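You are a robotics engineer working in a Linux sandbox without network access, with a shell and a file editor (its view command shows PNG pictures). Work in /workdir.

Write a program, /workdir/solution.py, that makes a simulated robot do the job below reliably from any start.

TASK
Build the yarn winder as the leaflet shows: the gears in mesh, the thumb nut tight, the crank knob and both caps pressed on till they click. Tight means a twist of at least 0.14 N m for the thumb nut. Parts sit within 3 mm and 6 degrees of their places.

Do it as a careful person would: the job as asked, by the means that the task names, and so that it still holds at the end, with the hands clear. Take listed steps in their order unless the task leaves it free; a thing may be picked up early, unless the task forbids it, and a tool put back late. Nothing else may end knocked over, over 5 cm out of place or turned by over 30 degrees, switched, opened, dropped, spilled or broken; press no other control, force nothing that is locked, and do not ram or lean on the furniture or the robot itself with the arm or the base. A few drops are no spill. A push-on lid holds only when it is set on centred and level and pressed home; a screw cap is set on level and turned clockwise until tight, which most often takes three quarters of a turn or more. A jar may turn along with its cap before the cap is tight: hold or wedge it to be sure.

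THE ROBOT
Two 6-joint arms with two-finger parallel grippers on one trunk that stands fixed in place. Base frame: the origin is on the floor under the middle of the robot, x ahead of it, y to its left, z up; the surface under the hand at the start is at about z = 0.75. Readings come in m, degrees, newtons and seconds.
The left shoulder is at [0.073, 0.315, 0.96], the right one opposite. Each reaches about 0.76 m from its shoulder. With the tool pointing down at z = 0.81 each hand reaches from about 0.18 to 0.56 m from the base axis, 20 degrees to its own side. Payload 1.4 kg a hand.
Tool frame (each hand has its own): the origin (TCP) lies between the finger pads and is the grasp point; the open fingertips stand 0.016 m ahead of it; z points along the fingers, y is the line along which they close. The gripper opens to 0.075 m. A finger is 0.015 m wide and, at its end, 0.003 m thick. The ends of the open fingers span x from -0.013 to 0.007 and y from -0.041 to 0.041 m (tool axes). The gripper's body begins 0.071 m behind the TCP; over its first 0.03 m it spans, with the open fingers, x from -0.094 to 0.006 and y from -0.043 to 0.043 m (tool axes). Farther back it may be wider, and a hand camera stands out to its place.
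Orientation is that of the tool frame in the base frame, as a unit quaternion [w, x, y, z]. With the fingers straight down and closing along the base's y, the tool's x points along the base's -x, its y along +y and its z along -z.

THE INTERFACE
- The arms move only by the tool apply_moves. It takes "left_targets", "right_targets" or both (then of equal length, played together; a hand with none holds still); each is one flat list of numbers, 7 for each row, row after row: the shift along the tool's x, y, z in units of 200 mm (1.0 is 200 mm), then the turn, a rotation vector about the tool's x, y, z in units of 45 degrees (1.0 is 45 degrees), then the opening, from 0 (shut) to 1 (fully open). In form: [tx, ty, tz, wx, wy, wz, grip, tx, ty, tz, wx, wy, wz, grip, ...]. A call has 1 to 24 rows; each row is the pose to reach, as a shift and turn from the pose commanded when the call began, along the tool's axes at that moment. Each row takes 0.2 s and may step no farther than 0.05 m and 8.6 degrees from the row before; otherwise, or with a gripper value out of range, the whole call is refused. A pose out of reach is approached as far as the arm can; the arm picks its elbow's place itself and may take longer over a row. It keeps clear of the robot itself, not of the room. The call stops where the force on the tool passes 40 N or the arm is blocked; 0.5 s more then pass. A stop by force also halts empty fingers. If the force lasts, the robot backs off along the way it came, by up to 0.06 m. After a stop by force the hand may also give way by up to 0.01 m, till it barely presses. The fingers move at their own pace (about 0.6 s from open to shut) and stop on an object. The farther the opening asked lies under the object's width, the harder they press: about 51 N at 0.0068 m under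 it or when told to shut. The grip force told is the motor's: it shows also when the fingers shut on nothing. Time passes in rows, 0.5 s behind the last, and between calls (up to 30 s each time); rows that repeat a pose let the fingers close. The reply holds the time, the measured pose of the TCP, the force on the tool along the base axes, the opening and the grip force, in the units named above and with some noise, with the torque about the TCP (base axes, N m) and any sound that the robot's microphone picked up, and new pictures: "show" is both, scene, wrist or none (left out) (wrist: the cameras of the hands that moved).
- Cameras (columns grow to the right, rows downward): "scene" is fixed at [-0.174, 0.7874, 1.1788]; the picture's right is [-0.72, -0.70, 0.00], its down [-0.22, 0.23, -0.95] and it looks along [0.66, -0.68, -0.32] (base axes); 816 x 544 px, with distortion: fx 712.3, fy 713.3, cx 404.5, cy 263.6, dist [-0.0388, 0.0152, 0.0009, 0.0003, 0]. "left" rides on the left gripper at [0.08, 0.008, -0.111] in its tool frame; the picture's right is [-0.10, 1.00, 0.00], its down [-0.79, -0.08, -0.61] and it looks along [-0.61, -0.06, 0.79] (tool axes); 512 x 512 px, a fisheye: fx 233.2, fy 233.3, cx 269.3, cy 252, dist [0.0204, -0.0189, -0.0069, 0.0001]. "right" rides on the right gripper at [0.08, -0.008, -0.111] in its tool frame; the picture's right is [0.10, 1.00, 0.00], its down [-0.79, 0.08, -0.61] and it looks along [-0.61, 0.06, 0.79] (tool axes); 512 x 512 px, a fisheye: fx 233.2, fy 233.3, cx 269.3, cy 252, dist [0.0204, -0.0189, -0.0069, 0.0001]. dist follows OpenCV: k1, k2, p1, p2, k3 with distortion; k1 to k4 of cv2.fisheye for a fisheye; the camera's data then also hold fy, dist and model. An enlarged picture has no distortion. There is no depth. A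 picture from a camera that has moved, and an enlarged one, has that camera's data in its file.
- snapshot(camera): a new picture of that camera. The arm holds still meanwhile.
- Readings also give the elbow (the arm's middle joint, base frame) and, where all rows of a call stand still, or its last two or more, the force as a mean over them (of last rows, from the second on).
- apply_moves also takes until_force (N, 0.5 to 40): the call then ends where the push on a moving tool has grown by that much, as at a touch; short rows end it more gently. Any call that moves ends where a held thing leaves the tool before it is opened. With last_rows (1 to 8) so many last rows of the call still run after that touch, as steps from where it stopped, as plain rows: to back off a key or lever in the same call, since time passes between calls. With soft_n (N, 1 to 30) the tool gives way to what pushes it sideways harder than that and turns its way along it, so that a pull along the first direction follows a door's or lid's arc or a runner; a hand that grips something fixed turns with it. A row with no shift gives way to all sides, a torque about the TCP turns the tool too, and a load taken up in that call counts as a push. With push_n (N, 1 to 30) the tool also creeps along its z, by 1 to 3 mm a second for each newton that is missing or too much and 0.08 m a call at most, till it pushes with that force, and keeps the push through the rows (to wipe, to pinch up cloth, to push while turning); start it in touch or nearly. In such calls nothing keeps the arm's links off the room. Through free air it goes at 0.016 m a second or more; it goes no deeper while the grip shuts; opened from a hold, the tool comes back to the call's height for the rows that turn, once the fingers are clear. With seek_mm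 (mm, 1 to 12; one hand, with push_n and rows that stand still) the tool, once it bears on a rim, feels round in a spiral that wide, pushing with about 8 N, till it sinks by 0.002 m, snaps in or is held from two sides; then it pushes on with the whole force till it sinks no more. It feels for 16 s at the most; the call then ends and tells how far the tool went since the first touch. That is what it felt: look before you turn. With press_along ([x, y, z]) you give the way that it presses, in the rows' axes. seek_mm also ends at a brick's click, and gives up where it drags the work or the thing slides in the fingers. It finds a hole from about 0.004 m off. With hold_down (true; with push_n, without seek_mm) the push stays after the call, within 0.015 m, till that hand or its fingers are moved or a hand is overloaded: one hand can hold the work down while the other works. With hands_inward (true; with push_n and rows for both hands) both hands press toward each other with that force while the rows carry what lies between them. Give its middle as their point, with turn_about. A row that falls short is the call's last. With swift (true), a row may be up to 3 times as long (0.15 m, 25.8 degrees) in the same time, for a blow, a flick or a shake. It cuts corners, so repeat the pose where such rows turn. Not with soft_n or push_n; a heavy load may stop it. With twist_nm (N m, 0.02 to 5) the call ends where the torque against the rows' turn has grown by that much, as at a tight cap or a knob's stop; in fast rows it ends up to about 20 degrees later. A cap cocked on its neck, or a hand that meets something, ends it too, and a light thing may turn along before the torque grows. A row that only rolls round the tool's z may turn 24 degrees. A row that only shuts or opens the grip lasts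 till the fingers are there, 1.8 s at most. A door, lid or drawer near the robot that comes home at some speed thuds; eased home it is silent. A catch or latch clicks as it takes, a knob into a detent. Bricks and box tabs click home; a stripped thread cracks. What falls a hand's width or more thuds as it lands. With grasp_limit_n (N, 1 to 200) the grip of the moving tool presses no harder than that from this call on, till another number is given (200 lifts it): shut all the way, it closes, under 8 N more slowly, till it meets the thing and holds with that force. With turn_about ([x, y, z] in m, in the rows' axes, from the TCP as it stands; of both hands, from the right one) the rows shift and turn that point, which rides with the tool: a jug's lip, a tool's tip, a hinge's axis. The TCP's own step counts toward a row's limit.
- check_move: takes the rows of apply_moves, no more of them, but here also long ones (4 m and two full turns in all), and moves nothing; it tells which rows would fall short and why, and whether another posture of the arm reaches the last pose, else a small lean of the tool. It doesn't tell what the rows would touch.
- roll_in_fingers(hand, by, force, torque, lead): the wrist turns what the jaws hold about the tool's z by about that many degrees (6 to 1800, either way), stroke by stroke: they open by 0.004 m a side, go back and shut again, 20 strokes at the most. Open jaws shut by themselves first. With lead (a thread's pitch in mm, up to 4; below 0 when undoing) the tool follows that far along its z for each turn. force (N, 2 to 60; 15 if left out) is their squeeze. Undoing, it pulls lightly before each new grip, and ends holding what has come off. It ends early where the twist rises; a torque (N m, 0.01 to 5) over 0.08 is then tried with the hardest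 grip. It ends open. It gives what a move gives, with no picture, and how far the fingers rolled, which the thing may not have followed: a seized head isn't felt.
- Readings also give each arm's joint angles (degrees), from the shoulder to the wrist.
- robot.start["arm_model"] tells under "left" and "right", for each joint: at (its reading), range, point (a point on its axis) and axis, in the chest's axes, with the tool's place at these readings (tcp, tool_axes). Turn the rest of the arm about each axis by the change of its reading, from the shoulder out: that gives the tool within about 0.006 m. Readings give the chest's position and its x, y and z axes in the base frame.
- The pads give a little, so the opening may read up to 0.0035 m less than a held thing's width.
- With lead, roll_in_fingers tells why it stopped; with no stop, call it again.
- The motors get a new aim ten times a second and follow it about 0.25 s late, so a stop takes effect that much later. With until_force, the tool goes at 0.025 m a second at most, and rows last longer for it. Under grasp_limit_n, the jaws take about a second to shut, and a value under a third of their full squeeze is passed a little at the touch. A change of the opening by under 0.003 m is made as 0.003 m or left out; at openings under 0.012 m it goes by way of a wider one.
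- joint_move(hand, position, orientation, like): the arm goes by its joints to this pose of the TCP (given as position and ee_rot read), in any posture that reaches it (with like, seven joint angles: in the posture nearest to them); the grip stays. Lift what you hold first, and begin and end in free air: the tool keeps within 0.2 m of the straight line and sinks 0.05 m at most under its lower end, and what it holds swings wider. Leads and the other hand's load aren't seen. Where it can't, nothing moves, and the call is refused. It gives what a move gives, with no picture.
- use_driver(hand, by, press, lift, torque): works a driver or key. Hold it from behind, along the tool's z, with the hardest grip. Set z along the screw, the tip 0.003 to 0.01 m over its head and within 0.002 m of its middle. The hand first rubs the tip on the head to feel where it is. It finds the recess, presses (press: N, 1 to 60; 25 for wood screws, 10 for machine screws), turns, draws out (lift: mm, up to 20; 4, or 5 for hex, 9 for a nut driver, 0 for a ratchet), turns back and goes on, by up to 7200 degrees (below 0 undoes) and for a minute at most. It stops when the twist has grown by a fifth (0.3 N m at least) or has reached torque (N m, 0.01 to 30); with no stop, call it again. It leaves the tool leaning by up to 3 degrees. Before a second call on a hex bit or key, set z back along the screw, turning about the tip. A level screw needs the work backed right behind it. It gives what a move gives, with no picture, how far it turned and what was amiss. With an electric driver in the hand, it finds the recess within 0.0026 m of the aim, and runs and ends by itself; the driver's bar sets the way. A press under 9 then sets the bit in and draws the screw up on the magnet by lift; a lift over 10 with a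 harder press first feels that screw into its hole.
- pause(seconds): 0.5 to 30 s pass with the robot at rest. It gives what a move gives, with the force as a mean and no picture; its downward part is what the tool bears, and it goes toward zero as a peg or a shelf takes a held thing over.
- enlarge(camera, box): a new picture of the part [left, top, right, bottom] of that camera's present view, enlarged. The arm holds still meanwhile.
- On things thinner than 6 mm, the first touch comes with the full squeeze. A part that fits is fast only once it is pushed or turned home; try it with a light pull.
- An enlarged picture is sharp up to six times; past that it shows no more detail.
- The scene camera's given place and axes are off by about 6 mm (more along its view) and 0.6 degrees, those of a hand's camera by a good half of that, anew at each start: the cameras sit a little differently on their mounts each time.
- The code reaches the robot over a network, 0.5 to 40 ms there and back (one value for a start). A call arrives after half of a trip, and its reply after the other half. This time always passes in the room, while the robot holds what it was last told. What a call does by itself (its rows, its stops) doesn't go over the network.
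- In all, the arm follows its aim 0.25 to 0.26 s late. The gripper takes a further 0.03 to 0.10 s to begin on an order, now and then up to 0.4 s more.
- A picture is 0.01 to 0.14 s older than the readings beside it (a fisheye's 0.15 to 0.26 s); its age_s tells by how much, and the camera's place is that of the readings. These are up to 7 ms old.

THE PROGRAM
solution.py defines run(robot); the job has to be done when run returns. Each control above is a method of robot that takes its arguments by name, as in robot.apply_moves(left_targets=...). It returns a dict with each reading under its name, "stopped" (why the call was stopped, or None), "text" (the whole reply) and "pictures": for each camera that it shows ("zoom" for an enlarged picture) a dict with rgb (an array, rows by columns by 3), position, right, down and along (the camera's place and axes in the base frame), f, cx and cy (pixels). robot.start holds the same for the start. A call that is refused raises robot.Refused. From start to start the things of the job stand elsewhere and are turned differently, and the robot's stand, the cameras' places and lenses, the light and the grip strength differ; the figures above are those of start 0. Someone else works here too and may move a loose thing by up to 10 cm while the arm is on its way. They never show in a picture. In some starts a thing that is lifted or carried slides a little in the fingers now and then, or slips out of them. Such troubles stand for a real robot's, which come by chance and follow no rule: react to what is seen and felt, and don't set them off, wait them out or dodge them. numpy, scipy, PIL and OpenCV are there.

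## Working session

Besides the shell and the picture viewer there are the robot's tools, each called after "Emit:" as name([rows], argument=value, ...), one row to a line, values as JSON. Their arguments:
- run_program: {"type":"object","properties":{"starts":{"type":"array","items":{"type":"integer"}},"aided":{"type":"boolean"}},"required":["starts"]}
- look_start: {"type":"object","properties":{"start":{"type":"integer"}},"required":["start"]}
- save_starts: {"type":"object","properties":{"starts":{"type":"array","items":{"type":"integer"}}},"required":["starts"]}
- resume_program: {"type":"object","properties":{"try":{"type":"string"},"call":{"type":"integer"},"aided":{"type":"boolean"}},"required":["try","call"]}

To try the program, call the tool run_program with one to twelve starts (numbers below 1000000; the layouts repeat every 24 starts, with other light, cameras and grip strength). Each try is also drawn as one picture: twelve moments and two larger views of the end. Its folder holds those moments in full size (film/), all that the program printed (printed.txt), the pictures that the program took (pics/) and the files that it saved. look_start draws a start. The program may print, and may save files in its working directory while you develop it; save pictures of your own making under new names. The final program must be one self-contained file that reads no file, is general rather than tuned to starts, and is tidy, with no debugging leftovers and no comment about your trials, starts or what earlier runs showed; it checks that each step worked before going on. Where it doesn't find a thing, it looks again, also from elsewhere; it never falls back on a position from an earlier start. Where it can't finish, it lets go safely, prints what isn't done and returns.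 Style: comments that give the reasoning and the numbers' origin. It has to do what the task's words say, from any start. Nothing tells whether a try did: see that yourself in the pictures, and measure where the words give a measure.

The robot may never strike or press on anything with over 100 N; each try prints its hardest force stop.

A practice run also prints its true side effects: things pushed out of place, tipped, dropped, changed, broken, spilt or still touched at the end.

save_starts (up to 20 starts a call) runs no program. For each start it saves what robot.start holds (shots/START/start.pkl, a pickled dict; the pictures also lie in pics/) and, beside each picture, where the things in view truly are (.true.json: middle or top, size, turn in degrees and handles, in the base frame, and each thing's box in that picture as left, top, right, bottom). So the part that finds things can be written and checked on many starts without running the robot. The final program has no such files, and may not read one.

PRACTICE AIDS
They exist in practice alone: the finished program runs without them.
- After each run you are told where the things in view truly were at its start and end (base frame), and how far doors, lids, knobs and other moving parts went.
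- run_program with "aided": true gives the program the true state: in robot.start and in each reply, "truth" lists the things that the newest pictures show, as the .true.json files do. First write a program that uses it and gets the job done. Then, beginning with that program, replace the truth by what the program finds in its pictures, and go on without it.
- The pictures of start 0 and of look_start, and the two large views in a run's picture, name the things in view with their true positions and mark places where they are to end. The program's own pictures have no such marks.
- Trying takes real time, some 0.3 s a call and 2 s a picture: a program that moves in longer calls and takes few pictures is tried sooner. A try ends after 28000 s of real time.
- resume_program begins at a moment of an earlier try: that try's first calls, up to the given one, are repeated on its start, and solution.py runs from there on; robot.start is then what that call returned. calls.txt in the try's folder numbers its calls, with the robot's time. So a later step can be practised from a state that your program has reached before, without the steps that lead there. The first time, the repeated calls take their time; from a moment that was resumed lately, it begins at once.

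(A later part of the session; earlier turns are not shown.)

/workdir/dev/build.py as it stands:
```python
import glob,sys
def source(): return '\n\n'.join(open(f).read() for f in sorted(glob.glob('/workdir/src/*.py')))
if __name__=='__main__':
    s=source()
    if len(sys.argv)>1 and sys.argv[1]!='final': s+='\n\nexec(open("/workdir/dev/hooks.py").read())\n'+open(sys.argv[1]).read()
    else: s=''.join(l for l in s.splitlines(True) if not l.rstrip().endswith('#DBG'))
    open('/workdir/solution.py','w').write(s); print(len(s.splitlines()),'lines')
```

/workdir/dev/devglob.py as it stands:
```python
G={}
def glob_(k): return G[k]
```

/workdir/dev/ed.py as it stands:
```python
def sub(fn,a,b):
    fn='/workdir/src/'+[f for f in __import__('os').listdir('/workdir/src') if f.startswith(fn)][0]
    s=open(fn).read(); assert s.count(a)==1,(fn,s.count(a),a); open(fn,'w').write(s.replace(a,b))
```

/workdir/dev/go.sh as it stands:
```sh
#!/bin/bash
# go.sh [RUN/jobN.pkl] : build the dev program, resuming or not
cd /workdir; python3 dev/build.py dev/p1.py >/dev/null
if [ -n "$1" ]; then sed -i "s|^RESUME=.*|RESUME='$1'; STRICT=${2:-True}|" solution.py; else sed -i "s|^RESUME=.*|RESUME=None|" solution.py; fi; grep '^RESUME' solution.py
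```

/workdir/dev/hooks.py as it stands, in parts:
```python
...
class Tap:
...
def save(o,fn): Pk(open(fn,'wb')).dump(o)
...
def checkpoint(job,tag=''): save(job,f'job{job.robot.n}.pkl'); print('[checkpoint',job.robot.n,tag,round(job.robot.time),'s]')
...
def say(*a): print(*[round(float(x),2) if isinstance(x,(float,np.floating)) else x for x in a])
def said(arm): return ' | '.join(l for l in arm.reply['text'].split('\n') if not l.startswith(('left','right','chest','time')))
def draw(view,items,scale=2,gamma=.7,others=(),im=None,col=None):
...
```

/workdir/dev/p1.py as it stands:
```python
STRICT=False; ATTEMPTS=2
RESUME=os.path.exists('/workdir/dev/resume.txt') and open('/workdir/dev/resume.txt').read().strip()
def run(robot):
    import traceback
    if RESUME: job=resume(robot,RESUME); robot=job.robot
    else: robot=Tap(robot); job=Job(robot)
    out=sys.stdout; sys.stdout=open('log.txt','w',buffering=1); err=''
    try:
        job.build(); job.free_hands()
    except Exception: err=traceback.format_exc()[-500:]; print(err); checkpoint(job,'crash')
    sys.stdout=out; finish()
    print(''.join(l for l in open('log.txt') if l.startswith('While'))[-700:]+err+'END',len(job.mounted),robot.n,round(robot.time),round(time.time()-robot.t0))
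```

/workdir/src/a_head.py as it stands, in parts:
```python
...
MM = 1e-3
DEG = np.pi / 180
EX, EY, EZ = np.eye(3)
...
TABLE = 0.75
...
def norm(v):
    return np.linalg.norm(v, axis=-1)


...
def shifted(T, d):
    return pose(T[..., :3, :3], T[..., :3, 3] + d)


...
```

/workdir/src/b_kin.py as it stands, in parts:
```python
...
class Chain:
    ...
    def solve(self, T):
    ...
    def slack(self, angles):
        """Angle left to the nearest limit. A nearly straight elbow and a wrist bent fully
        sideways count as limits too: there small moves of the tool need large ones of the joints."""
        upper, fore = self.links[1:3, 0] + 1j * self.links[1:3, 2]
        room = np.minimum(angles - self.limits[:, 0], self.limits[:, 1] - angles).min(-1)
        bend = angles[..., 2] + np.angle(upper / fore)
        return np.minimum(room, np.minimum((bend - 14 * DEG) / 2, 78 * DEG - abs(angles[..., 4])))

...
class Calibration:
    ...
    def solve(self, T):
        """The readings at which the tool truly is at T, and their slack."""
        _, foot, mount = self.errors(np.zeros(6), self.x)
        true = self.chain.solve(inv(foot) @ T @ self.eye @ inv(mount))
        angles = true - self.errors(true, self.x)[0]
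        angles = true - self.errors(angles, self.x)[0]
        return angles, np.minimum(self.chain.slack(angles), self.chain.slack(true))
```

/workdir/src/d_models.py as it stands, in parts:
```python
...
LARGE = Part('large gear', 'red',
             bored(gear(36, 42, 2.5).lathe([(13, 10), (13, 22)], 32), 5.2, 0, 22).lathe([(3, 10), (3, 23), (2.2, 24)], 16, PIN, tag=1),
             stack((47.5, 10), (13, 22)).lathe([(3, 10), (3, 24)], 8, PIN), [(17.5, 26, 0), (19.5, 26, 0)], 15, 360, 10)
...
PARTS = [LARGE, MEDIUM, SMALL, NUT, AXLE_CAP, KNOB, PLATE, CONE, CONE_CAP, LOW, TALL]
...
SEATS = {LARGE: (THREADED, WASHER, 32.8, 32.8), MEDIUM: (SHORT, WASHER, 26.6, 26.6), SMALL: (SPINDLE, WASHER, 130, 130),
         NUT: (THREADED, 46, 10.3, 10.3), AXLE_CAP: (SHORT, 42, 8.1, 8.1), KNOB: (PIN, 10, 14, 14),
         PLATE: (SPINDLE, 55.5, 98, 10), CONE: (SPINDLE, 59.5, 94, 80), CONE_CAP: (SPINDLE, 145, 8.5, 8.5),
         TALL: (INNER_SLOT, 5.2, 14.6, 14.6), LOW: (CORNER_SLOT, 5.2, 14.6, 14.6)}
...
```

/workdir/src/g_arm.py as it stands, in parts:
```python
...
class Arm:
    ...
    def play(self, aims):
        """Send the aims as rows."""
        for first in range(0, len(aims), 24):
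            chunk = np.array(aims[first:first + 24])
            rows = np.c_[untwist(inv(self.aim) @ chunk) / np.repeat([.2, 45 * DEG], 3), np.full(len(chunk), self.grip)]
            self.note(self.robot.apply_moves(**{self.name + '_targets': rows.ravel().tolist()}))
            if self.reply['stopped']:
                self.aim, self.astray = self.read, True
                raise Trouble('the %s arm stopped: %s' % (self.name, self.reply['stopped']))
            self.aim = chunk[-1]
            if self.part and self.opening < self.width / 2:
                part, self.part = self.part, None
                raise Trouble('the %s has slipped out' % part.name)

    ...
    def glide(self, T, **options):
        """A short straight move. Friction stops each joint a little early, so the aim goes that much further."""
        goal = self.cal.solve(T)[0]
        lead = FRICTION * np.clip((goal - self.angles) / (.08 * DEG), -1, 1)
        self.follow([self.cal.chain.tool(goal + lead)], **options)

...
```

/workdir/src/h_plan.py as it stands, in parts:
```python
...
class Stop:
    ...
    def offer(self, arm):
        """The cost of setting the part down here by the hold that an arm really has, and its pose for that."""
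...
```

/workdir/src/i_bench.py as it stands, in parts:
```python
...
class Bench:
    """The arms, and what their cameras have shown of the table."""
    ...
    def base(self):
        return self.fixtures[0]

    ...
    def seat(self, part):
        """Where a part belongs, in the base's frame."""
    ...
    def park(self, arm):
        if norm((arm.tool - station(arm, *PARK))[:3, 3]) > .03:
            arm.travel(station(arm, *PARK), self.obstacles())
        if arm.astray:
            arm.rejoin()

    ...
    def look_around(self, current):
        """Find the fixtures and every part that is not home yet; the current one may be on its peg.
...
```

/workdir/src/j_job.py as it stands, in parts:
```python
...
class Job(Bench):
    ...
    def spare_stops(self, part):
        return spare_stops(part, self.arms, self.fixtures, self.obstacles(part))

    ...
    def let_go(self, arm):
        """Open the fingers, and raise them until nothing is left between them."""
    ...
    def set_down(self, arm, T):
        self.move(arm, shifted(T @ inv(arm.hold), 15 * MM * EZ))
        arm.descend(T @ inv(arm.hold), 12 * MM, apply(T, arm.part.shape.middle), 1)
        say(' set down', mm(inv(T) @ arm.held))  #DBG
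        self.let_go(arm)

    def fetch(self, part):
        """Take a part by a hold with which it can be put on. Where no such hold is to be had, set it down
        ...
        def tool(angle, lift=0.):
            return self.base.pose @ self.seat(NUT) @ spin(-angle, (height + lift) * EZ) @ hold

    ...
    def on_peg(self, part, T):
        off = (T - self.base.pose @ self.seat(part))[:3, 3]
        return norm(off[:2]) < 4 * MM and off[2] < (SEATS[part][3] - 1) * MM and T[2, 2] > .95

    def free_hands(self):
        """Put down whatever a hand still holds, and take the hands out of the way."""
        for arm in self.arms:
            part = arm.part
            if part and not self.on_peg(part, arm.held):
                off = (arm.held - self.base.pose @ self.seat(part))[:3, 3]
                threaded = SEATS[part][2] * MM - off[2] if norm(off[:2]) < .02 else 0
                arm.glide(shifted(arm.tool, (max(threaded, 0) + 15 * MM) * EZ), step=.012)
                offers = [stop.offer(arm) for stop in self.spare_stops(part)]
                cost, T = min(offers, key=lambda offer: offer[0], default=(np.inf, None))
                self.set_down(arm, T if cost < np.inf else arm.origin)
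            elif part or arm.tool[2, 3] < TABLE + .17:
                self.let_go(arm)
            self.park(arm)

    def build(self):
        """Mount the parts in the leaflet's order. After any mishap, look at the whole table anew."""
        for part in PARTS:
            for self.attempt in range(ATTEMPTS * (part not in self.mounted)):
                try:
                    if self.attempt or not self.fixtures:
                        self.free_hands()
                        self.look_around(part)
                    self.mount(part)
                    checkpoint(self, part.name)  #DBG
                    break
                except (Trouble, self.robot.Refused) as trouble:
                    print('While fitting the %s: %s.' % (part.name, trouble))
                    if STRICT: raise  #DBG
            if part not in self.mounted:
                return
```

```bash
cd /workdir && cut -c1-110 runs/034_start1/log.txt | head -70
```

```text
grasp short yarn guide right 3 20.0 0.51
 lies [-0.26  1.21  1.3  -0.03  0.27  0.01] 0.71
 gripped [ 0.06 -0.05 -1.38] 11.2 12.0
 held [-1.29  0.16 -0.66  0.41 -1.29  0.05] 0.77
 held [-0.23  0.03 -0.04 -0.12 -0.18  0.12] 0.69
 base [0.23 0.26 0.57] [ 0.01 -0.05 -0.07] 0.76
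   peck along/side/z [ 0.29  2.62 -1.75] [-0.  3.] 2.5 
   peck along/side/z [-3.46  0.21 -4.13] [-1.25  0.05] 2.5 
   lower 1.47 3 [ 1.29  0.21 -1.78  0.28 -0.15 -0.18] 
   lower 0.0 3 [ 1.47  0.33 -1.98  0.28 -0.15 -0.18] 
   lower 0.0 0 [ 0.73  0.63 -1.1   0.28 -0.15 -0.18] 
 base [-0.37  0.09 -0.9 ] [-0.01  0.01  0.01] 0.74
 base [-0.93  0.66  0.81] [ 0.03 -0.02 -0.04] 0.68
 inspected short yarn guide [ 0.13 -0.21 -0.43  0.16 -0.09 -0.24] [np.float64(0.77), np.float64(0.76), np.floa
[checkpoint 865 short yarn guide 1656 s]
grasp tall yarn guide right 3 40.0 1.1
 lies [-0.09  0.98  1.76 -0.09 -0.2   1.12] 0.58
 gripped [ 0.06  0.1  -1.31] 11.2 12.0
 held [-0.62  0.1  -0.05  0.13 -1.06 -0.28] 0.74
 held [-0.56  0.01 -0.69 -0.01  0.83  0.13] 0.78
 base [ 0.71 -0.29 -0.17] [-0.02 -0.06  0.03] 0.73
   peck along/side/z [ 0.66  3.4  -0.56] [0. 3.] 2.5 
   peck along/side/z [-2.51  0.11 -3.66] [-0.5   0.03] 2.5 
   lower 1.94 3 [ 0.27 -0.22 -0.05  0.17  0.04 -0.14] 
   lower 0.0 3 [ 0.45 -0.21 -0.87  0.02  0.03 -0.13] 
   lower 0.0 0 [ 0.75  1.03 -0.17  0.16  0.08 -0.25] 
 base [ 0.26 -0.43  0.14] [-0.    0.   -0.15] 0.7
 base [-0.68  0.65 -0.73] [-0.02  0.03  0.  ] 0.64
 inspected tall yarn guide [-0.06  0.02 -0.19 -0.03 -0.03 -0.21] [np.float64(0.84), np.float64(0.69), np.float
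[checkpoint 892 tall yarn guide 1703 s]
```

```bash
cd /workdir && cat > src/k_run.py <<'E'
def run(robot):
    job = Job(robot)
    job.build()
    job.withdraw()
    missing = [part.name for part in PARTS if part not in job.mounted]
    print('Not fitted: %s.' % ', '.join(missing) if missing else 'The yarn winder is built.')
E
python3 - <<'E'
exec(open('dev/ed.py').read())
s=open('src/j_job.py').read(); a=s.index('    def free_hands('); b=s.index('    def build(')
s=s[:a]+'''    def free_hand(self, arm):
        """Put down whatever the hand still holds, and take it out of the way."""
        part = arm.part
        if part and not self.on_peg(part, arm.held):
            off = (arm.held - self.base.pose @ self.seat(part))[:3, 3]
            threaded = SEATS[part][2] * MM - off[2] if norm(off[:2]) < .02 else 0
            arm.glide(shifted(arm.tool, (max(threaded, 0) + 15 * MM) * EZ), step=.012)
            offers = [stop.offer(arm) for stop in self.spare_stops(part)]
            cost, T = min(offers, key=lambda offer: offer[0], default=(np.inf, None))
            self.set_down(arm, T if cost < np.inf else arm.origin)
        elif part or arm.tool[2, 3] < TABLE + .17:
            self.let_go(arm)
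        self.park(arm)

    def withdraw(self):
        """Get both hands empty and clear of the work, the busy one first."""
        for arm in sorted(self.arms, key=lambda arm: abs(arm.tool[1, 3]) - bool(arm.part)):
            for _ in range(3):
                try:
                    self.free_hand(arm)
                    break
                except (Trouble, self.robot.Refused) as trouble:
                    print('While withdrawing the %s hand: %s.' % (arm.name, trouble))

'''+s[b:]
s=s.replace("                        self.free_hands()\n","                        self.withdraw()\n")
open('src/j_job.py','w').write(s)
E
sed -i 's/job.free_hands()/job.withdraw()/; s/ATTEMPTS=2/ATTEMPTS=3/' dev/p1.py
sed -i "s|print(''.join(l for l in open('log.txt') if l.startswith('While'))\[-700:\]+err+'END',len(job.mounted),robot.n,round(robot.time),round(time.time()-robot.t0))|import resource; print(''.join(l[6:] for l in open('log.txt') if l.startswith('While'))[-600:]+err+'END',len(job.mounted),robot.n,round(robot.time),round(time.time()-robot.t0),round(time.process_time()),resource.getrusage(0).ru_maxrss>>10)|" dev/p1.py; tail -2 dev/p1.py | cut -c1-120
cp -r src bak/src_c7; dev/go.sh
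```

```text
    sys.stdout=out; finish()
    import resource; print(''.join(l[6:] for l in open('log.txt') if l.startswith('While'))[-600:]+err+'END',len(job.mou
RESUME=None
```

Emit:
run_program(starts=[0,2,3,4,5,6,7,8])

```text
start 0: the program ran to its end; ended at 1364 s after 707 calls; force stops 0; side effects: none; picture: runs/035_start0/film.png
truly, at the start (base frame, m): yarn winder base middle [0.45, 0.098, 0.827], turned 152.0 degrees; large gear middle [0.529, 0.48, 0.77], turned 134.0 degrees; medium gear middle [0.443, 0.336, 0.767], turned -95.0 degrees; small gear middle [0.526, 0.311, 0.779], turned 89.0 degrees; yarn plate middle [0.467, -0.271, 0.766], turned -132.0 degrees; winding cone middle [0.616, -0.018, 0.768], turned -1.0 degrees; tall yarn guide middle [0.569, -0.185, 0.814], turned -90.0 degrees; short yarn guide middle [0.569, -0.245, 0.794], turned -90.0 degrees; thumb nut middle [0.424, 0.405, 0.765], turned 128.0 degrees; axle cap middle [0.425, 0.47, 0.764], turned -125.0 degrees; crank knob middle [0.352, 0.313, 0.768], turned -5.0 degrees; cone cap middle [0.408, -0.07, 0.763], turned -102.0 degrees; cone board middle [0.474, -0.175, 0.762], turned -90.0 degrees; gear board middle [0.453, 0.395, 0.754], turned -95.0 degrees
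truly, at the end (base frame, m): yarn winder base middle [0.448, 0.097, 0.827], turned 151.0 degrees; large gear middle [0.526, 0.055, 0.787], turned 132.0 degrees; medium gear middle [0.463, 0.089, 0.784], turned 176.0 degrees; small gear middle [0.428, 0.108, 0.796], turned 42.0 degrees; yarn plate middle [0.467, -0.271, 0.766], turned -132.0 degrees; winding cone middle [0.616, -0.018, 0.768], turned -1.0 degrees; tall yarn guide middle [0.569, -0.185, 0.814], turned -90.0 degrees; short yarn guide middle [0.569, -0.245, 0.794], turned -90.0 degrees; thumb nut middle [0.525, 0.055, 0.805], turned 121.0 degrees; axle cap middle [0.463, 0.089, 0.8], turned 159.0 degrees; crank knob middle [0.503, 0.08, 0.807], turned 115.0 degrees; cone cap middle [0.408, -0.07, 0.763], turned -102.0 degrees; gear board middle [0.453, 0.395, 0.754], turned -95.0 degrees; cone board middle [0.474, -0.175, 0.762], turned -90.0 degrees
fitting the yarn plate: neither arm can handle the yarn plate as it lies.
fitting the yarn plate: the base is not where it was.
fitting the yarn plate: the base is not where it was.
END 6 707 1364 2203 119 546

start 2: the program ran to its end; ended at 1204 s after 601 calls; force stops 0; side effects: none; picture: runs/035_start2/film.png
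truly, at the start (base frame, m): yarn winder base middle [0.363, 0.124, 0.827], turned -158.0 degrees; large gear middle [0.471, 0.421, 0.77], turned -150.0 degrees; medium gear middle [0.291, 0.382, 0.767], turned -88.0 degrees; small gear middle [0.49, 0.28, 0.779], turned -90.0 degrees; yarn plate middle [0.377, -0.259, 0.766], turned -49.0 degrees; winding cone middle [0.477, -0.167, 0.8], turned -168.0 degrees; tall yarn guide middle [0.477, -0.217, 0.814], turned -97.0 degrees; short yarn guide middle [0.47, -0.276, 0.794], turned -97.0 degrees; thumb nut middle [0.312, 0.46, 0.757], turned 104.0 degrees; axle cap middle [0.349, 0.389, 0.764], turned -80.0 degrees; crank knob middle [0.39, 0.281, 0.768], turned -152.0 degrees; cone cap middle [0.273, -0.145, 0.764], turned 84.0 degrees; gear board middle [0.405, 0.345, 0.754], turned -90.0 degrees; cone board middle [0.384, -0.195, 0.762], turned -97.0 degrees; yarn winder leaflet middle [0.662, -0.018, 0.883], turned -88.0 degrees
truly, at the end (base frame, m): yarn winder base middle [0.312, 0.107, 0.827], turned -161.0 degrees; large gear middle [0.312, 0.359, 0.783], turned -130.0 degrees; medium gear middle [0.291, 0.382, 0.767], turned -88.0 degrees; small gear middle [0.49, 0.28, 0.779], turned -90.0 degrees; yarn plate middle [0.377, -0.259, 0.766], turned -49.0 degrees; winding cone middle [0.477, -0.167, 0.8], turned -168.0 degrees; tall yarn guide middle [0.477, -0.217, 0.814], turned -97.0 degrees; short yarn guide middle [0.47, -0.276, 0.794], turned -97.0 degrees; thumb nut middle [0.312, 0.46, 0.757], turned 104.0 degrees; axle cap middle [0.349, 0.389, 0.764], turned -81.0 degrees; crank knob middle [0.39, 0.28, 0.768], turned -88.0 degrees; cone cap middle [0.273, -0.145, 0.764], turned 84.0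 degrees; gear board middle [0.405, 0.345, 0.754], turned -90.0 degrees; cone board middle [0.384, -0.195, 0.762], turned -97.0 degrees
fitting the large gear: the fingers have missed the large gear.
fitting the large gear: the left arm stopped: stopped in row 5 (left hand): the arm was blocked (forearm on something outside); the commanded pose is now the measured one.
fitting the large gear: the base is not where it was.
END 0 601 1204 1309 133 442

start 3: the program ran to its end; ended at 1702 s after 870 calls; force stops 0; side effects: none; picture: runs/035_start3/film.png
truly, at the start (base frame, m): yarn winder base middle [0.506, -0.036, 0.827], turned -53.0 degrees; large gear middle [0.567, 0.285, 0.77], turned -90.0 degrees; medium gear middle [0.493, 0.164, 0.767], turned -87.0 degrees; small gear middle [0.427, 0.173, 0.779], turned 89.0 degrees; yarn plate middle [0.439, -0.412, 0.766], turned 43.0 degrees; winding cone middle [0.592, -0.26, 0.8], turned -36.0 degrees; tall yarn guide middle [0.602, -0.326, 0.814], turned -90.0 degrees; short yarn guide middle [0.602, -0.386, 0.794], turned -90.0 degrees; thumb nut middle [0.419, 0.336, 0.765], turned 3.0 degrees; axle cap middle [0.439, 0.284, 0.764], turned -9.0 degrees; crank knob middle [0.393, 0.286, 0.768], turned 40.0 degrees; cone cap middle [0.55, -0.323, 0.764], turned -158.0 degrees; cone board middle [0.507, -0.316, 0.762], turned -90.0 degrees; gear board middle [0.505, 0.245, 0.754], turned -90.0 degrees
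truly, at the end (base frame, m): yarn winder base middle [0.504, -0.037, 0.827], turned -53.0 degrees; large gear middle [0.452, 0.034, 0.787], turned 159.0 degrees; medium gear middle [0.494, -0.023, 0.784], turned -66.0 degrees; small gear middle [0.518, -0.056, 0.796], turned 66.0 degrees; yarn plate middle [0.435, -0.268, 0.766], turned 90.0 degrees; winding cone middle [0.592, -0.26, 0.8], turned -36.0 degrees; tall yarn guide middle [0.602, -0.326, 0.814], turned -90.0 degrees; short yarn guide middle [0.602, -0.386, 0.794], turned -90.0 degrees; thumb nut middle [0.452, 0.034, 0.805], turned -83.0 degrees; axle cap middle [0.494, -0.023, 0.8], turned 71.0 degrees; crank knob middle [0.421, 0.046, 0.807], turned -147.0 degrees; cone cap middle [0.55, -0.323, 0.764], turned -158.0 degrees; cone board middle [0.507, -0.316, 0.762], turned -90.0 degrees; gear board middle [0.505, 0.245, 0.754], turned -90.0 degrees
fitting the yarn plate: the base is not where it was.
fitting the yarn plate: the base is not where it was.
fitting the yarn plate: the base is not where it was.
END 6 870 1702 2420 142 547

start 4: the program ran to its end; ended at 177 s after 99 calls; force stops 0; side effects: none; picture: runs/035_start4/film.png
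truly, at the start (base frame, m): yarn winder base middle [0.481, -0.157, 0.827], turned 20.0 degrees; large gear middle [0.571, 0.183, 0.77], turned 173.0 degrees; medium gear middle [0.534, 0.088, 0.767], turned -89.0 degrees; small gear middle [0.578, 0.018, 0.771], turned -158.0 degrees; yarn plate middle [0.415, -0.516, 0.766], turned -48.0 degrees; winding cone middle [0.647, -0.389, 0.768], turned 60.0 degrees; tall yarn guide middle [0.571, -0.433, 0.814], turned -94.0 degrees; short yarn guide middle [0.567, -0.493, 0.794], turned -94.0 degrees; thumb nut middle [0.486, 0.2, 0.765], turned 91.0 degrees; axle cap middle [0.465, 0.255, 0.76], turned -70.0 degrees; crank knob middle [0.464, 0.034, 0.763], turned -136.0 degrees; cone cap middle [0.454, -0.321, 0.764], turned -81.0 degrees; cone board middle [0.476, -0.417, 0.762], turned -94.0 degrees; gear board middle [0.538, 0.148, 0.754], turned -89.0 degrees
truly, at the end (base frame, m): yarn winder base middle [0.481, -0.157, 0.827], turned 20.0 degrees; large gear middle [0.571, 0.183, 0.77], turned 173.0 degrees; medium gear middle [0.534, 0.088, 0.767], turned -89.0 degrees; small gear middle [0.578, 0.018, 0.771], turned -158.0 degrees; yarn plate middle [0.415, -0.516, 0.766], turned -48.0 degrees; winding cone middle [0.647, -0.389, 0.768], turned 60.0 degrees; tall yarn guide middle [0.571, -0.433, 0.814], turned -94.0 degrees; short yarn guide middle [0.567, -0.493, 0.794], turned -94.0 degrees; thumb nut middle [0.486, 0.2, 0.765], turned 91.0 degrees; axle cap middle [0.465, 0.255, 0.76], turned -70.0 degrees; crank knob middle [0.464, 0.034, 0.763], turned -136.0 degrees; cone cap middle [0.454, -0.321, 0.764], turned -81.0 degrees; cone board middle [0.476, -0.417, 0.762], turned -94.0 degrees
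fitting the large gear: the pictures of the table do not agree.
fitting the large gear: the pictures of the table do not agree.
lution.py", line 1499, in tour
    arm.white = np.median([unit(table_colour(view)) for view in own], 0)
                                ~~~~~~~~~~~~^^^^^^
  File "solution.py", line 780, in table_colour
    rgb = view.sample(view.rgb, u[keep]).astype(float)
          ~~~~~~~~~~~^^^^^^^^^^^^^^^^^^^
  File "solution.py", line 377, in sample
    grid = u.reshape(len(u), -1, 2).astype(np.float32)
           ~~~~~~~~~^^^^^^^^^^^^^^^
ValueError: cannot reshape array of size 0 into shape (0,newaxis,2)
END 0 99 177 214 18 248

start 5: the program ran to its end; ended at 1872 s after 957 calls; force stops 0; side effects: none; picture: runs/035_start5/film.png
truly, at the start (base frame, m): yarn winder base middle [0.419, 0.144, 0.827], turned -1.0 degrees; large gear middle [0.543, 0.45, 0.77], turned 56.0 degrees; medium gear middle [0.342, 0.381, 0.767], turned 127.0 degrees; small gear middle [0.399, 0.242, 0.771], turned 45.0 degrees; yarn plate middle [0.349, -0.265, 0.766], turned -41.0 degrees; winding cone middle [0.548, -0.14, 0.8], turned 124.0 degrees; tall yarn guide middle [0.536, -0.221, 0.814], turned -95.0 degrees; short yarn guide middle [0.53, -0.28, 0.794], turned -95.0 degrees; thumb nut middle [0.37, 0.502, 0.762], turned 37.0 degrees; axle cap middle [0.416, 0.523, 0.756], turned 133.0 degrees; crank knob middle [0.351, 0.315, 0.768], turned 180.0 degrees; cone cap middle [0.342, -0.125, 0.764], turned 158.0 degrees; gear board middle [0.455, 0.395, 0.754], turned -90.0 degrees; cone board middle [0.442, -0.202, 0.762], turned -95.0 degrees
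truly, at the end (base frame, m): yarn winder base middle [0.418, 0.147, 0.827], turned -2.0 degrees; large gear middle [0.331, 0.149, 0.787], turned 136.0 degrees; medium gear middle [0.401, 0.147, 0.784], turned -22.0 degrees; small gear middle [0.442, 0.146, 0.796], turned 107.0 degrees; yarn plate middle [0.442, 0.146, 0.815], turned -73.0 degrees; winding cone middle [0.442, 0.146, 0.853], turned 149.0 degrees; tall yarn guide middle [0.535, -0.221, 0.814], turned -95.0 degrees; short yarn guide middle [0.336, -0.207, 0.766], turned 14.0 degrees; thumb nut middle [0.33, 0.149, 0.805], turned -72.0 degrees; axle cap middle [0.401, 0.147, 0.8], turned -42.0 degrees; crank knob middle [0.307, 0.172, 0.807], turned 93.0 degrees; cone cap middle [0.442, 0.146, 0.903], turned -118.0 degrees; gear board middle [0.455, 0.395, 0.754], turned -90.0 degrees; cone board middle [0.441, -0.202, 0.762], turned -95.0 degrees
fitting the short yarn guide: the short yarn guide is not where it was.
fitting the short yarn guide: neither arm can handle the short yarn guide as it lies.
fitting the short yarn guide: neither arm can handle the short yarn guide as it lies.
END 9 957 1872 2752 186 576

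start 6: the program ran to its end; ended at 2616 s after 1211 calls; force stops 0; side effects: none; picture: runs/035_start6/film.png
truly, at the start (base frame, m): yarn winder base middle [0.516, 0.136, 0.827], turned 91.0 degrees; large gear middle [0.426, 0.453, 0.77], turned 169.0 degrees; medium gear middle [0.374, 0.307, 0.767], turned 136.0 degrees; small gear middle [0.49, 0.33, 0.779], turned -90.0 degrees; yarn plate middle [0.36, -0.209, 0.766], turned 157.0 degrees; winding cone middle [0.493, -0.103, 0.8], turned 90.0 degrees; tall yarn guide middle [0.488, -0.202, 0.814], turned -104.0 degrees; short yarn guide middle [0.473, -0.26, 0.794], turned -104.0 degrees; thumb nut middle [0.325, 0.46, 0.765], turned 90.0 degrees; axle cap middle [0.307, 0.409, 0.764], turned 154.0 degrees; crank knob middle [0.327, 0.239, 0.76], turned 12.0 degrees; cone cap middle [0.293, -0.104, 0.764], turned 103.0 degrees; cone board middle [0.398, -0.169, 0.762], turned -104.0 degrees; gear board middle [0.405, 0.395, 0.754], turned -90.0 degrees
truly, at the end (base frame, m): yarn winder base middle [0.514, 0.138, 0.827], turned 89.0 degrees; large gear middle [0.512, 0.05, 0.787], turned 178.0 degrees; medium gear middle [0.514, 0.12, 0.784], turned -28.0 degrees; small gear middle [0.514, 0.161, 0.796], turned 56.0 degrees; yarn plate middle [0.36, -0.209, 0.766], turned 157.0 degrees; winding cone middle [0.493, -0.103, 0.8], turned 90.0 degrees; tall yarn guide middle [0.488, -0.202, 0.814], turned -104.0 degrees; short yarn guide middle [0.473, -0.26, 0.794], turned -104.0 degrees; thumb nut middle [0.512, 0.05, 0.805], turned 0.0 degrees; axle cap middle [0.514, 0.12, 0.8], turned 30.0 degrees; crank knob middle [0.384, 0.001, 0.76], turned -15.0 degrees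; cone cap middle [0.293, -0.104, 0.764], turned 103.0 degrees; gear board middle [0.412, 0.408, 0.754], turned -89.0 degrees; cone board middle [0.398, -0.169, 0.762], turned -104.0 degrees
fitting the large gear: the left arm stopped: stopped in row 14 (left hand): the arm was blocked (forearm on something outside); the commanded pose is now the measured one.
fitting the thumb nut: the thumb nut is nowhere to be seen.
fitting the crank knob: neither arm can handle the crank knob as it lies.
fitting the crank knob: neither arm can handle the crank knob as it lies.
fitting the crank knob: neither arm can handle the crank knob as it lies.
END 5 1211 2616 3192 298 551

start 7: the program ran to its end; ended at 1412 s after 750 calls; force stops 1, the hardest at 42 N; side effects: winder board2 is still touched; picture: runs/035_start7/film.png
truly, at the start (base frame, m): yarn winder base middle [0.466, 0.078, 0.827], turned 130.0 degrees; large gear middle [0.554, 0.434, 0.77], turned -24.0 degrees; medium gear middle [0.562, 0.301, 0.767], turned -96.0 degrees; small gear middle [0.441, 0.277, 0.779], turned 75.0 degrees; yarn plate middle [0.392, -0.308, 0.766], turned 4.0 degrees; winding cone middle [0.639, -0.083, 0.768], turned 136.0 degrees; tall yarn guide middle [0.595, -0.206, 0.814], turned -74.0 degrees; short yarn guide middle [0.612, -0.263, 0.794], turned -74.0 degrees; thumb nut middle [0.416, 0.439, 0.765], turned -154.0 degrees; axle cap middle [0.472, 0.343, 0.764], turned -122.0 degrees; crank knob middle [0.393, 0.263, 0.768], turned 4.0 degrees; cone cap middle [0.56, -0.251, 0.764], turned -90.0 degrees; cone board middle [0.501, -0.222, 0.762], turned -74.0 degrees; gear board middle [0.509, 0.346, 0.754], turned -92.0 degrees
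truly, at the end (base frame, m): yarn winder base middle [0.466, 0.078, 0.827], turned 130.0 degrees; large gear middle [0.522, 0.01, 0.787], turned -96.0 degrees; medium gear middle [0.562, 0.302, 0.767], turned -96.0 degrees; small gear middle [0.441, 0.278, 0.779], turned 75.0 degrees; yarn plate middle [0.526, -0.363, 0.766], turned -19.0 degrees; winding cone middle [0.658, -0.081, 0.768], turned 177.0 degrees; tall yarn guide middle [0.713, -0.259, 0.814], turned -73.0 degrees; short yarn guide middle [0.732, -0.319, 0.794], turned -73.0 degrees; thumb nut middle [0.417, 0.44, 0.765], turned -154.0 degrees; axle cap middle [0.472, 0.343, 0.764], turned -122.0 degrees; crank knob middle [0.394, 0.262, 0.767], turned -60.0 degrees; cone cap middle [0.679, -0.306, 0.764], turned -88.0 degrees; cone board middle [0.619, -0.278, 0.762], turned -73.0 degrees; yarn winder leaflet middle [0.782, 0.079, 0.883], turned -90.0 degrees
fitting the large gear: the left arm stopped: stopped in row 9 (left hand): the force on the tool passed its limit at 42 N (the readings are from after the stop); the commanded pose is now the measured one.
fitting the medium gear: the fingers have missed the medium gear.
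fitting the medium gear: the fingers have missed the medium gear.
fitting the medium gear: the base is not where it was.
END 1 750 1412 1525 155 471

start 8: the program ran to its end; ended at 1494 s after 779 calls; force stops 0; side effects: none; picture: runs/035_start8/film.png
truly, at the start (base frame, m): yarn winder base middle [0.452, 0.113, 0.827], turned 174.0 degrees; large gear middle [0.511, 0.45, 0.77], turned -90.0 degrees; medium gear middle [0.443, 0.35, 0.767], turned -90.0 degrees; small gear middle [0.358, 0.258, 0.771], turned 156.0 degrees; yarn plate middle [0.351, -0.212, 0.766], turned -31.0 degrees; winding cone middle [0.511, -0.12, 0.8], turned 45.0 degrees; tall yarn guide middle [0.558, -0.207, 0.814], turned -84.0 degrees; short yarn guide middle [0.564, -0.266, 0.794], turned -84.0 degrees; thumb nut middle [0.433, 0.463, 0.765], turned -118.0 degrees; axle cap middle [0.357, 0.462, 0.764], turned 132.0 degrees; crank knob middle [0.368, 0.331, 0.768], turned 158.0 degrees; cone cap middle [0.503, -0.227, 0.764], turned -47.0 degrees; cone board middle [0.463, -0.206, 0.762], turned -84.0 degrees; gear board middle [0.448, 0.41, 0.754], turned -90.0 degrees
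truly, at the end (base frame, m): yarn winder base middle [0.45, 0.11, 0.827], turned 167.0 degrees; large gear middle [0.535, 0.091, 0.787], turned 165.0 degrees; medium gear middle [0.467, 0.107, 0.784], turned -70.0 degrees; small gear middle [0.427, 0.115, 0.796], turned -105.0 degrees; yarn plate middle [0.351, -0.212, 0.766], turned -31.0 degrees; winding cone middle [0.511, -0.12, 0.8], turned 45.0 degrees; tall yarn guide middle [0.558, -0.207, 0.814], turned -84.0 degrees; short yarn guide middle [0.564, -0.266, 0.794], turned -84.0 degrees; thumb nut middle [0.536, 0.091, 0.805], turned 167.0 degrees; axle cap middle [0.467, 0.106, 0.8], turned 132.0 degrees; crank knob middle [0.504, 0.099, 0.808], turned 105.0 degrees; cone cap middle [0.503, -0.227, 0.764], turned -47.0 degrees; gear board middle [0.448, 0.41, 0.754], turned -90.0 degrees; cone board middle [0.463, -0.206, 0.762], turned -84.0 degrees
fitting the crank knob: the left arm stopped: stopped in row 6 (left hand): the arm was blocked; the commanded pose is now the measured one.
fitting the crank knob: the base is not where it was.
fitting the crank knob: the base is not where it was.
END 5 779 1494 2265 106 549
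```

```bash
cd /workdir
cat > dev/lg.sh <<'E'
#!/bin/bash
# lg.sh RUN [from-pattern] [lines]: condensed log
grep -v '^      \|^  nut' /workdir/runs/$1/log.txt | sed 's/np.float64(\([0-9.]*\))/\1/g; s/  */ /g; s/\[ /[/g; s/ \]/]/g' | awk -v p="${2:-.}" '$0~p{f=1} f' | head -${3:-60} | cut -c1-${4:-130}
E
chmod +x dev/lg.sh; dev/lg.sh 035_start7 . 70
```

```text
 calibration [0.94, 0.7, 0.69]
 calibration [0.9, 0.69, 0.67]
calibrated 0.9
found tall yarn guide 0.72 
found short yarn guide 0.72 
found large gear 0.75 
found medium gear 0.8 
found small gear 0.81 
found winding cone 0.79 
found yarn plate 0.59 
found thumb nut 0.22 
found axle cap 0.8 
found cone cap 0.71 
found crank knob 0.8 
grasp large gear left 1 30.0 1.24
 lies [-2.59 0.4 -2.21 0.02 0.3 0.13] 0.87
While fitting the large gear: the left arm stopped: stopped in row 9 (left hand): the force on the tool passed its limit at 42 N (
 fixture [(array([-0.17, 0.01, 0.01]), 0.71), (array([-0.07, 0.03, 0.04]), 0.71)]
 fixture [(array([0.14, -0.37, 0.08]), 0.66), (array([0.16, -0.35, 0.09]), 0.66)]
 fixture [(array([0.08, 0.27, 0.07]), 0.64), (array([0.1 , 0.4 , 0.04]), 0.64)]
 base [-0.27 0.36 0.77] [-0.15 -0.02 -0.02] 0.76
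 base [0.83 0.76 0.37] [-0.06 0.03 -0.16] 0.68
 inspected large gear [0.03 0.02 -0.03 0.01 0.08 -54.72] [0.0, 0.0, 0.0]
found tall yarn guide 0.75 
found short yarn guide 0.63 
found large gear 0.81 
found medium gear 0.82 
found small gear 0.84 
found winding cone 0.79 
found yarn plate 0.76 
found thumb nut 0.83 
found axle cap 0.63 
found cone cap 0.83 
found crank knob 0.7 
grasp large gear left 1 20.0 1.56
 lies [-0.33 -0.36 -0.33 0.29 -0.12 0.04] 0.89
 gripped [2.07 -0.19 4.91] 24.6 26.0
 held [0.26 -0.1 -0.05 -0.55 0.3 0.41] 0.86
 held [0.04 0.02 -0.06 -0.01 0.24 -0.01] 0.84
 base [-1.12 -0.49 -0.37] [-0.01 -0.02 0.17] 0.83
 held [-0. 0.01 -0.07 -0.01 -0. 0.01] 0.86
 base [0. 0.43 0.21] [-0.01 -0.03 0.09] 0.85
 held [-0. 0.01 0.07 0.06 0.07 0.01] 0.82
 base [-0.08 -0.13 0.11] [-0. -0.02 -0.04] 0.86
 peck along/side/z [-3.48 7.66 -0.4] [0. 3.] 2.5 stops so far: 1, the hardest at 42 N
 peck along/side/z [2.04 0.06 -7.17] [-0.34 -0.11] 2.5 stops so far: 1, the hardest at 42 N
 lower 4.63 3 [-0.34 1.56 2.89 -0.6 0.71 -0.22] stops so far: 1, the hardest at 42 N
 lower 0.0 3 [-0.35 1.36 -0.8 -0.6 0.71 -0.22] stops so far: 1, the hardest at 42 N
 lower 0.0 0 [-0.07 2.02 0.28 -0.72 0.62 -0.35] stops so far: 1, the hardest at 42 N
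 base [0.43 -0.55 -0.27] [-0.06 0.01 -0.11] 0.7
 base [0.3 0.11 0.33] [-0.04 -0.01 0.01] 0.58
 inspected large gear [-0. -0.33 -0.58 0.52 -0.2 133.9] [0.8, 0.8, 0.72]
[checkpoint 411 large gear 839 s]
grasp medium gear left 1 0.0 0.73
 lies [-0.15 0.35 0.3 -0.26 0.1 -0.01] 0.85
 gripped [1.66 -0.59 30.57] 0.0 22.0
While fitting the medium gear: the fingers have missed the medium gear.
 fixture [(array([-0.34, 0.65, 0.12]), 0.75), (array([-0.29, 0.74, 0.04]), 0.75)]
 fixture [(array([0.38, 0.12, 0.07]), 0.68), (array([0.51, 0.06, -0.01]), 0.68)]
 fixture [(array([-0.19, -0.02, -0.1]), 0.7), (array([-0.19, -0. , -0.11]), 0.7)]
 base [-1.28 2.56 -0.49] [0.01 0.06 0.62] 0.51
 base [-1.97 -2.66 2.07] [0.09 -0.05 -0.79] 0.73
 inspected medium gear [-0.03 0.06 8.76 -0.03 -0.05 -9.72] [0.01, 0.03, 0.05]
found tall yarn guide 0.74 
found short yarn guide 0.65 
found medium gear 0.75 
found small gear 0.75 
found winding cone 0.79 
found yarn plate 0.63 
found thumb nut 0.75 
```

View /workdir/runs/035_start7/film.png

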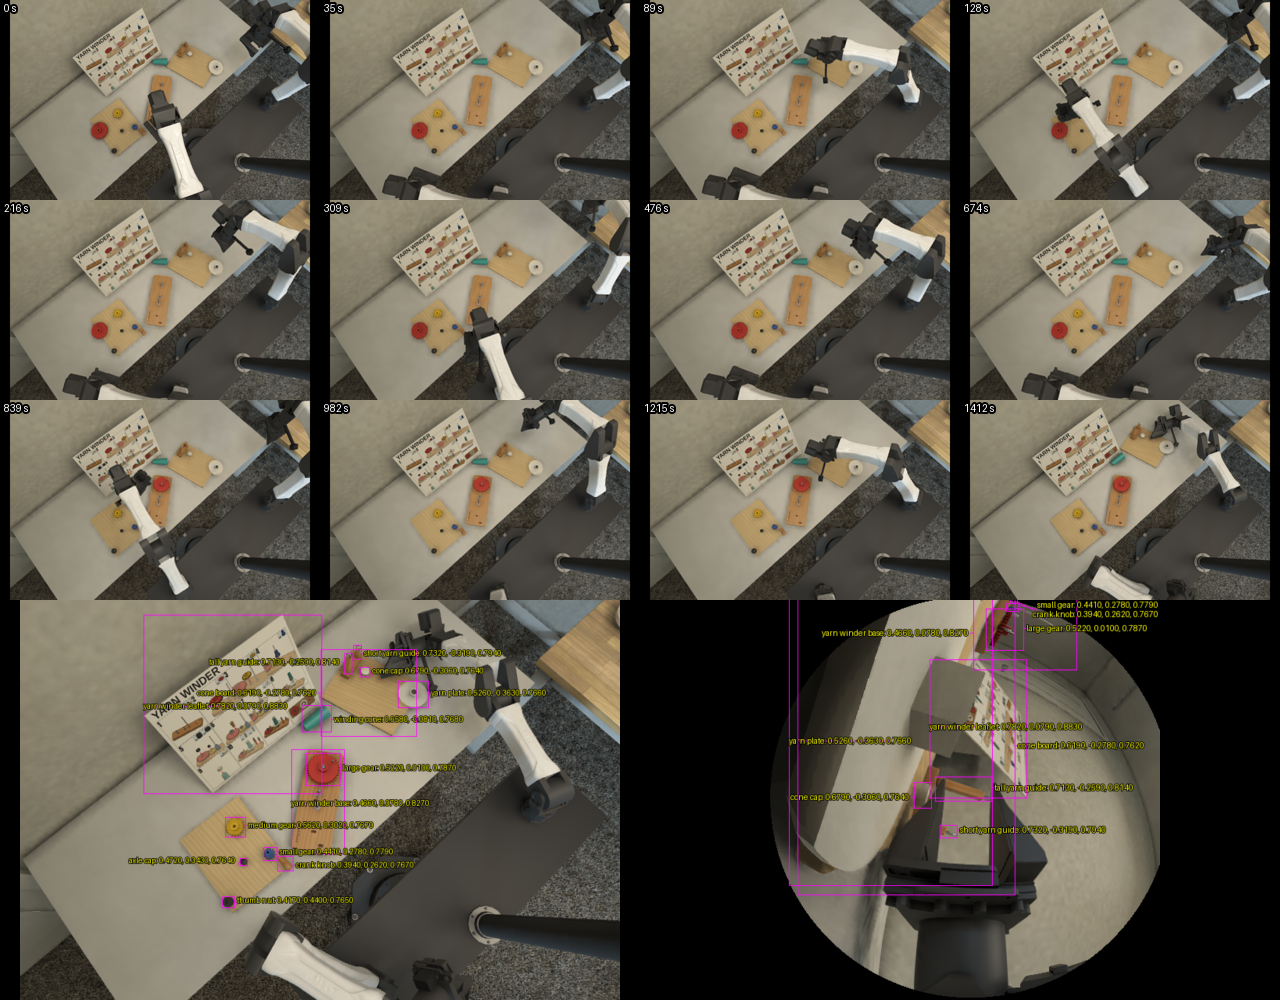

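```bash
cd /workdir && for n in 0 2 3 5 6 8; do echo "== $n"; dev/lg.sh 035_start$n . 900 | grep -A0 '^grasp\|gripped\|^While\|via\|set down\|calibrat' | cut -c1-100 | sed 's/^grasp /G /; s/ gripped//' | tr '\n' ';' | sed 's/;G /\nG /g; s/;While/\nWhile/g'; echo; done; dev/lg.sh 035_start4 . 12
```

```text
== 0
 calibration [0.91, 0.65, 0.65]; calibration [0.93, 0.71, 0.67];calibrated 0.89;--
G large gear left 1 30.0 1.42;--; [-0.05 -0.58 -0.27] 24.8 26.0;--
G medium gear left 1 0.0 0.44;--; [-0.64 -0.41 -0.37] 20.4 22.0;--
G small gear left 1 -20.0 0.82;--; [-0.15 -0.19 -0.32] 21.8 23.0;--
G thumb nut left 1 30.0 1.57;--; [-0.74 -0.22 -0.61] 26.0 27.0;--
G axle cap left 1 0.0 1.89;--; [-1. -0. -1.22] 16.8 18.0;--
G crank knob left 0 -60.0 3.48;--; [0.25 1.18 -0.66] 18.6 20.0;--
While fitting the yarn plate: neither arm can handle the yarn plate as it lies.;--
While fitting the yarn plate: the base is not where it was.;--
While fitting the yarn plate: the base is not where it was.;
== 2
 calibration [0.94, 0.65, 0.65]; calibration [0.91, 0.72, 0.68];calibrated 0.89;--
G large gear left 1 0.0 0.23;--; [8.14 0.28 6.84] 0.0 26.0
While fitting the large gear: the fingers have missed the large gear.;--
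While fitting the large gear: the left arm stopped: stopped in row 5 (left hand): the arm was blocke;--
G large gear left 0 0.0 0.06;--; [-0.08 -3.85 -2.77] 25.9 26.0;--
While fitting the large gear: the base is not where it was.; set down [105.64 126.45 23.69 -4.46 -24.18 88.41];
== 3
 calibration [0.95, 0.81, 0.79]; calibration [0.94, 0.63, 0.64];calibrated 0.93;--
G large gear left 1 20.0 0.46;--; [-0.01 -0.03 -0.01] 24.8 26.0;--
G medium gear left 1 -10.0 1.69;--; [0.49 -0.82 -0.55] 20.6 22.0;--
G small gear right 1 60.0 2.03;--; [-0.32 -0.73 -2.8] 22.0 23.0;--
G thumb nut left 1 0.0 0.51;--; [-0.13 0.52 -0.92] 26.2 27.0;--
G axle cap left 3 -10.0 3.53;--; [0.24 -0.22 -0.14] 16.8 18.0;--
G crank knob left 0 -50.0 4.51;--; [-0.16 0.29 -0.38] 18.5 20.0;--
G yarn plate right 1 -30.0 1.66;--; [0.23 0.13 -0.57] 23.4 24.0;--
While fitting the yarn plate: the base is not where it was.; set down [0.15 -0.14 0.54 -0.07 0.01 0.09];--
G yarn plate right 1 -30.0 1.03;--; [-0.37 0.81 -0.69] 23.1 24.0;--
While fitting the yarn plate: the base is not where it was.; set down [0.21 -0.21 0.43 -0.22 -0.06 0.06];--
G yarn plate right 1 -30.0 1.5;--; [-0.27 -0.06 -0.91] 23.1 24.0;--
While fitting the yarn plate: the base is not where it was.; set down [-0.65 -0.05 0.57 -0.16 0.06 -0.03];
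== 5
 calibration [0.91, 0.59, 0.64]; calibration [0.91, 0.68, 0.7];calibrated 0.86;--
G large gear left 1 0.0 0.4;--; [-0.59 -0.65 -0.71] 25.0 26.0;--
G medium gear left 1 0.0 0.37;--; [-0.86 -0.53 -1.15] 20.4 22.0;--
G small gear left 1 -20.0 0.54;--; [-0.83 0.03 -0.55] 21.4 23.0;--
G thumb nut left 1 20.0 1.24;--; [-0.66 -0.88 -1.25] 26.5 27.0;--
G axle cap left 1 0.0 1.92;--; [1.05 -0.2 -0.49] 16.8 18.0;--
G crank knob left 0 60.0 2.02;--; [-0.79 -0.36 -0.19] 18.7 20.0;--
G yarn plate right 1 50.0 2.64;--; [0.25 -0.39 -1.53] 23.3 24.0;--
G winding cone left 2 50.0 1.44;--; [0.81 0.02 -0.77] 31.1 33.0;--
G cone cap left 1 20.0 1.98;--; [0.07 -0.07 -1.96] 26.9 28.0;--
G short yarn guide right 3 60.0 8.07;--; [0.37 -0.14 -0.64] 11.1 12.0;--; via [0.38 -0.17 0.77] [0. 1. -0.] 2.21; set down [-1.45 -1.56 -0.34 -0.18 0.32 0.21];--
G short yarn guide left 3 -50.0 2.58;--
While fitting the short yarn guide: the short yarn guide is not where it was.;--
While fitting the short yarn guide: neither arm can handle the short yarn guide as it lies.;--
While fitting the short yarn guide: neither arm can handle the short yarn guide as it lies.;
== 6
 calibration [0.87, 0.53, 0.61]; calibration [0.93, 0.71, 0.73];calibrated 0.87;--
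While fitting the large gear: the left arm stopped: stopped in row 14 (left hand): the arm was block;--
G large gear left 1 20.0 0.57;--; [1.19 0.53 0.26] 24.9 26.0;--
G medium gear left 1 0.0 0.46;--; [0.33 0.57 -0.19] 20.3 22.0;--
G small gear left 0 -20.0 0.83;--; [0.08 0.84 -0.3] 21.7 23.0;--
G thumb nut left 2 -140.0 10.54;--; [0.58 1.08 -0.65] 26.2 27.0;--; via [0.38 0.27 0.77] [0. -0.94 -0.34] 2.32; set down [-0.56 1.81 -0.32 -0.17 0.02 -0.26];--
While fitting the thumb nut: the thumb nut is nowhere to be seen.;--
G thumb nut left 1 0.0 0.04;--; [-0.36 0.38 -0.3] 26.6 27.0;--
G axle cap left 1 -10.0 1.5;--; [-0.29 -0.23 -0.9] 16.9 18.0;--
While fitting the crank knob: neither arm can handle the crank knob as it lies.;--
While fitting the crank knob: neither arm can handle the crank knob as it lies.;--
While fitting the crank knob: neither arm can handle the crank knob as it lies.;
== 8
 calibration [0.95, 0.68, 0.67]; calibration [0.92, 0.67, 0.69];calibrated 0.92;--
G large gear left 1 20.0 0.99;--; [-0.16 0.35 -0.89] 24.7 26.0;--
G medium gear left 1 0.0 0.25;--; [-0.18 0.64 -0.54] 20.8 22.0;--
G small gear left 1 -20.0 0.54;--; [0.29 0.14 0.32] 22.1 23.0;--
G thumb nut left 1 20.0 1.08;--; [-0.52 0. 0.26] 26.3 27.0;--
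G axle cap left 1 0.0 1.55;--; [-1.35 -0.29 -0.85] 16.9 18.0;--
G crank knob left 0 70.0 2.85;--; [-0.36 -0.53 0.05] 18.7 20.0;--
While fitting the crank knob: the left arm stopped: stopped in row 6 (left hand): the arm was blocke;--
While fitting the crank knob: the base is not where it was.;--
While fitting the crank knob: the base is not where it was.;
 calibration [0.63, 0.61, 0.47]
 calibration [0.94, 0.68, 0.67]
calibrated 0.63
While fitting the large gear: the pictures of the table do not agree.
 calibration [0.28, 0.29, 0.29]
 calibration [0.93, 0.7, 0.66]
calibrated 0.16
While fitting the large gear: the pictures of the table do not agree.
lution.py", line 1499, in tour
 arm.white = np.median([unit(table_colour(view)) for view in own], 0)
 File "solution.py", line 780, in table_colour
 rgb = view.sample(view.rgb, u[keep]).astype(float)
```

```bash
cd /workdir && python3 - <<'E'
exec(open('dev/ed.py').read())
sub('g','''            if self.reply['stopped']:
''','''            watch(self, chunk)  #DBG
            if self.reply['stopped']:
''')
s=open('dev/hooks.py').read()
s=s.replace("if not l.startswith(('left','right','chest','time')))","if not l.startswith(('left_','right_','chest','time','stops so far')) and 'joints allow' not in l)")
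s+='''
def watch(arm,chunk):
    d=arm.cal.chain.solve(arm.read)-arm.cal.chain.solve(chunk[-1]); t=said(arm); a=arm.cal.chain.solve(chunk)
    open('calls.log','a').write(f"{arm.robot.n} {arm.name} rows {len(chunk)} lag {d/DEG} at {arm.angles/DEG} xyz {arm.read[:3,3]*1e3} slack {arm.cal.chain.slack(a).min()/DEG:.0f} {t}\\n")
    if t and 'snap' not in t: print('  !',arm.robot.n,arm.name,t)
'''
open('dev/hooks.py','w').write(s)
E
cat > dev/p2.py <<'E'
def run(robot):
    import traceback
    robot=Tap(robot); job=Job(robot)
    out=sys.stdout; sys.stdout=open('log.txt','w',buffering=1); err=''
    old=Bench.tour
    def tour(self):
        v=old(self); save((self,v),'tour.pkl'); return v
    Bench.tour=tour
    try:
        job.look_around(LARGE); checkpoint(job); job.fetch(LARGE)
    except Exception: err=traceback.format_exc()[-200:]; print(err); checkpoint(job,'crash')
    sys.stdout=out; print(err)
E
python3 dev/build.py dev/p2.py
```

```text
1947 lines
```

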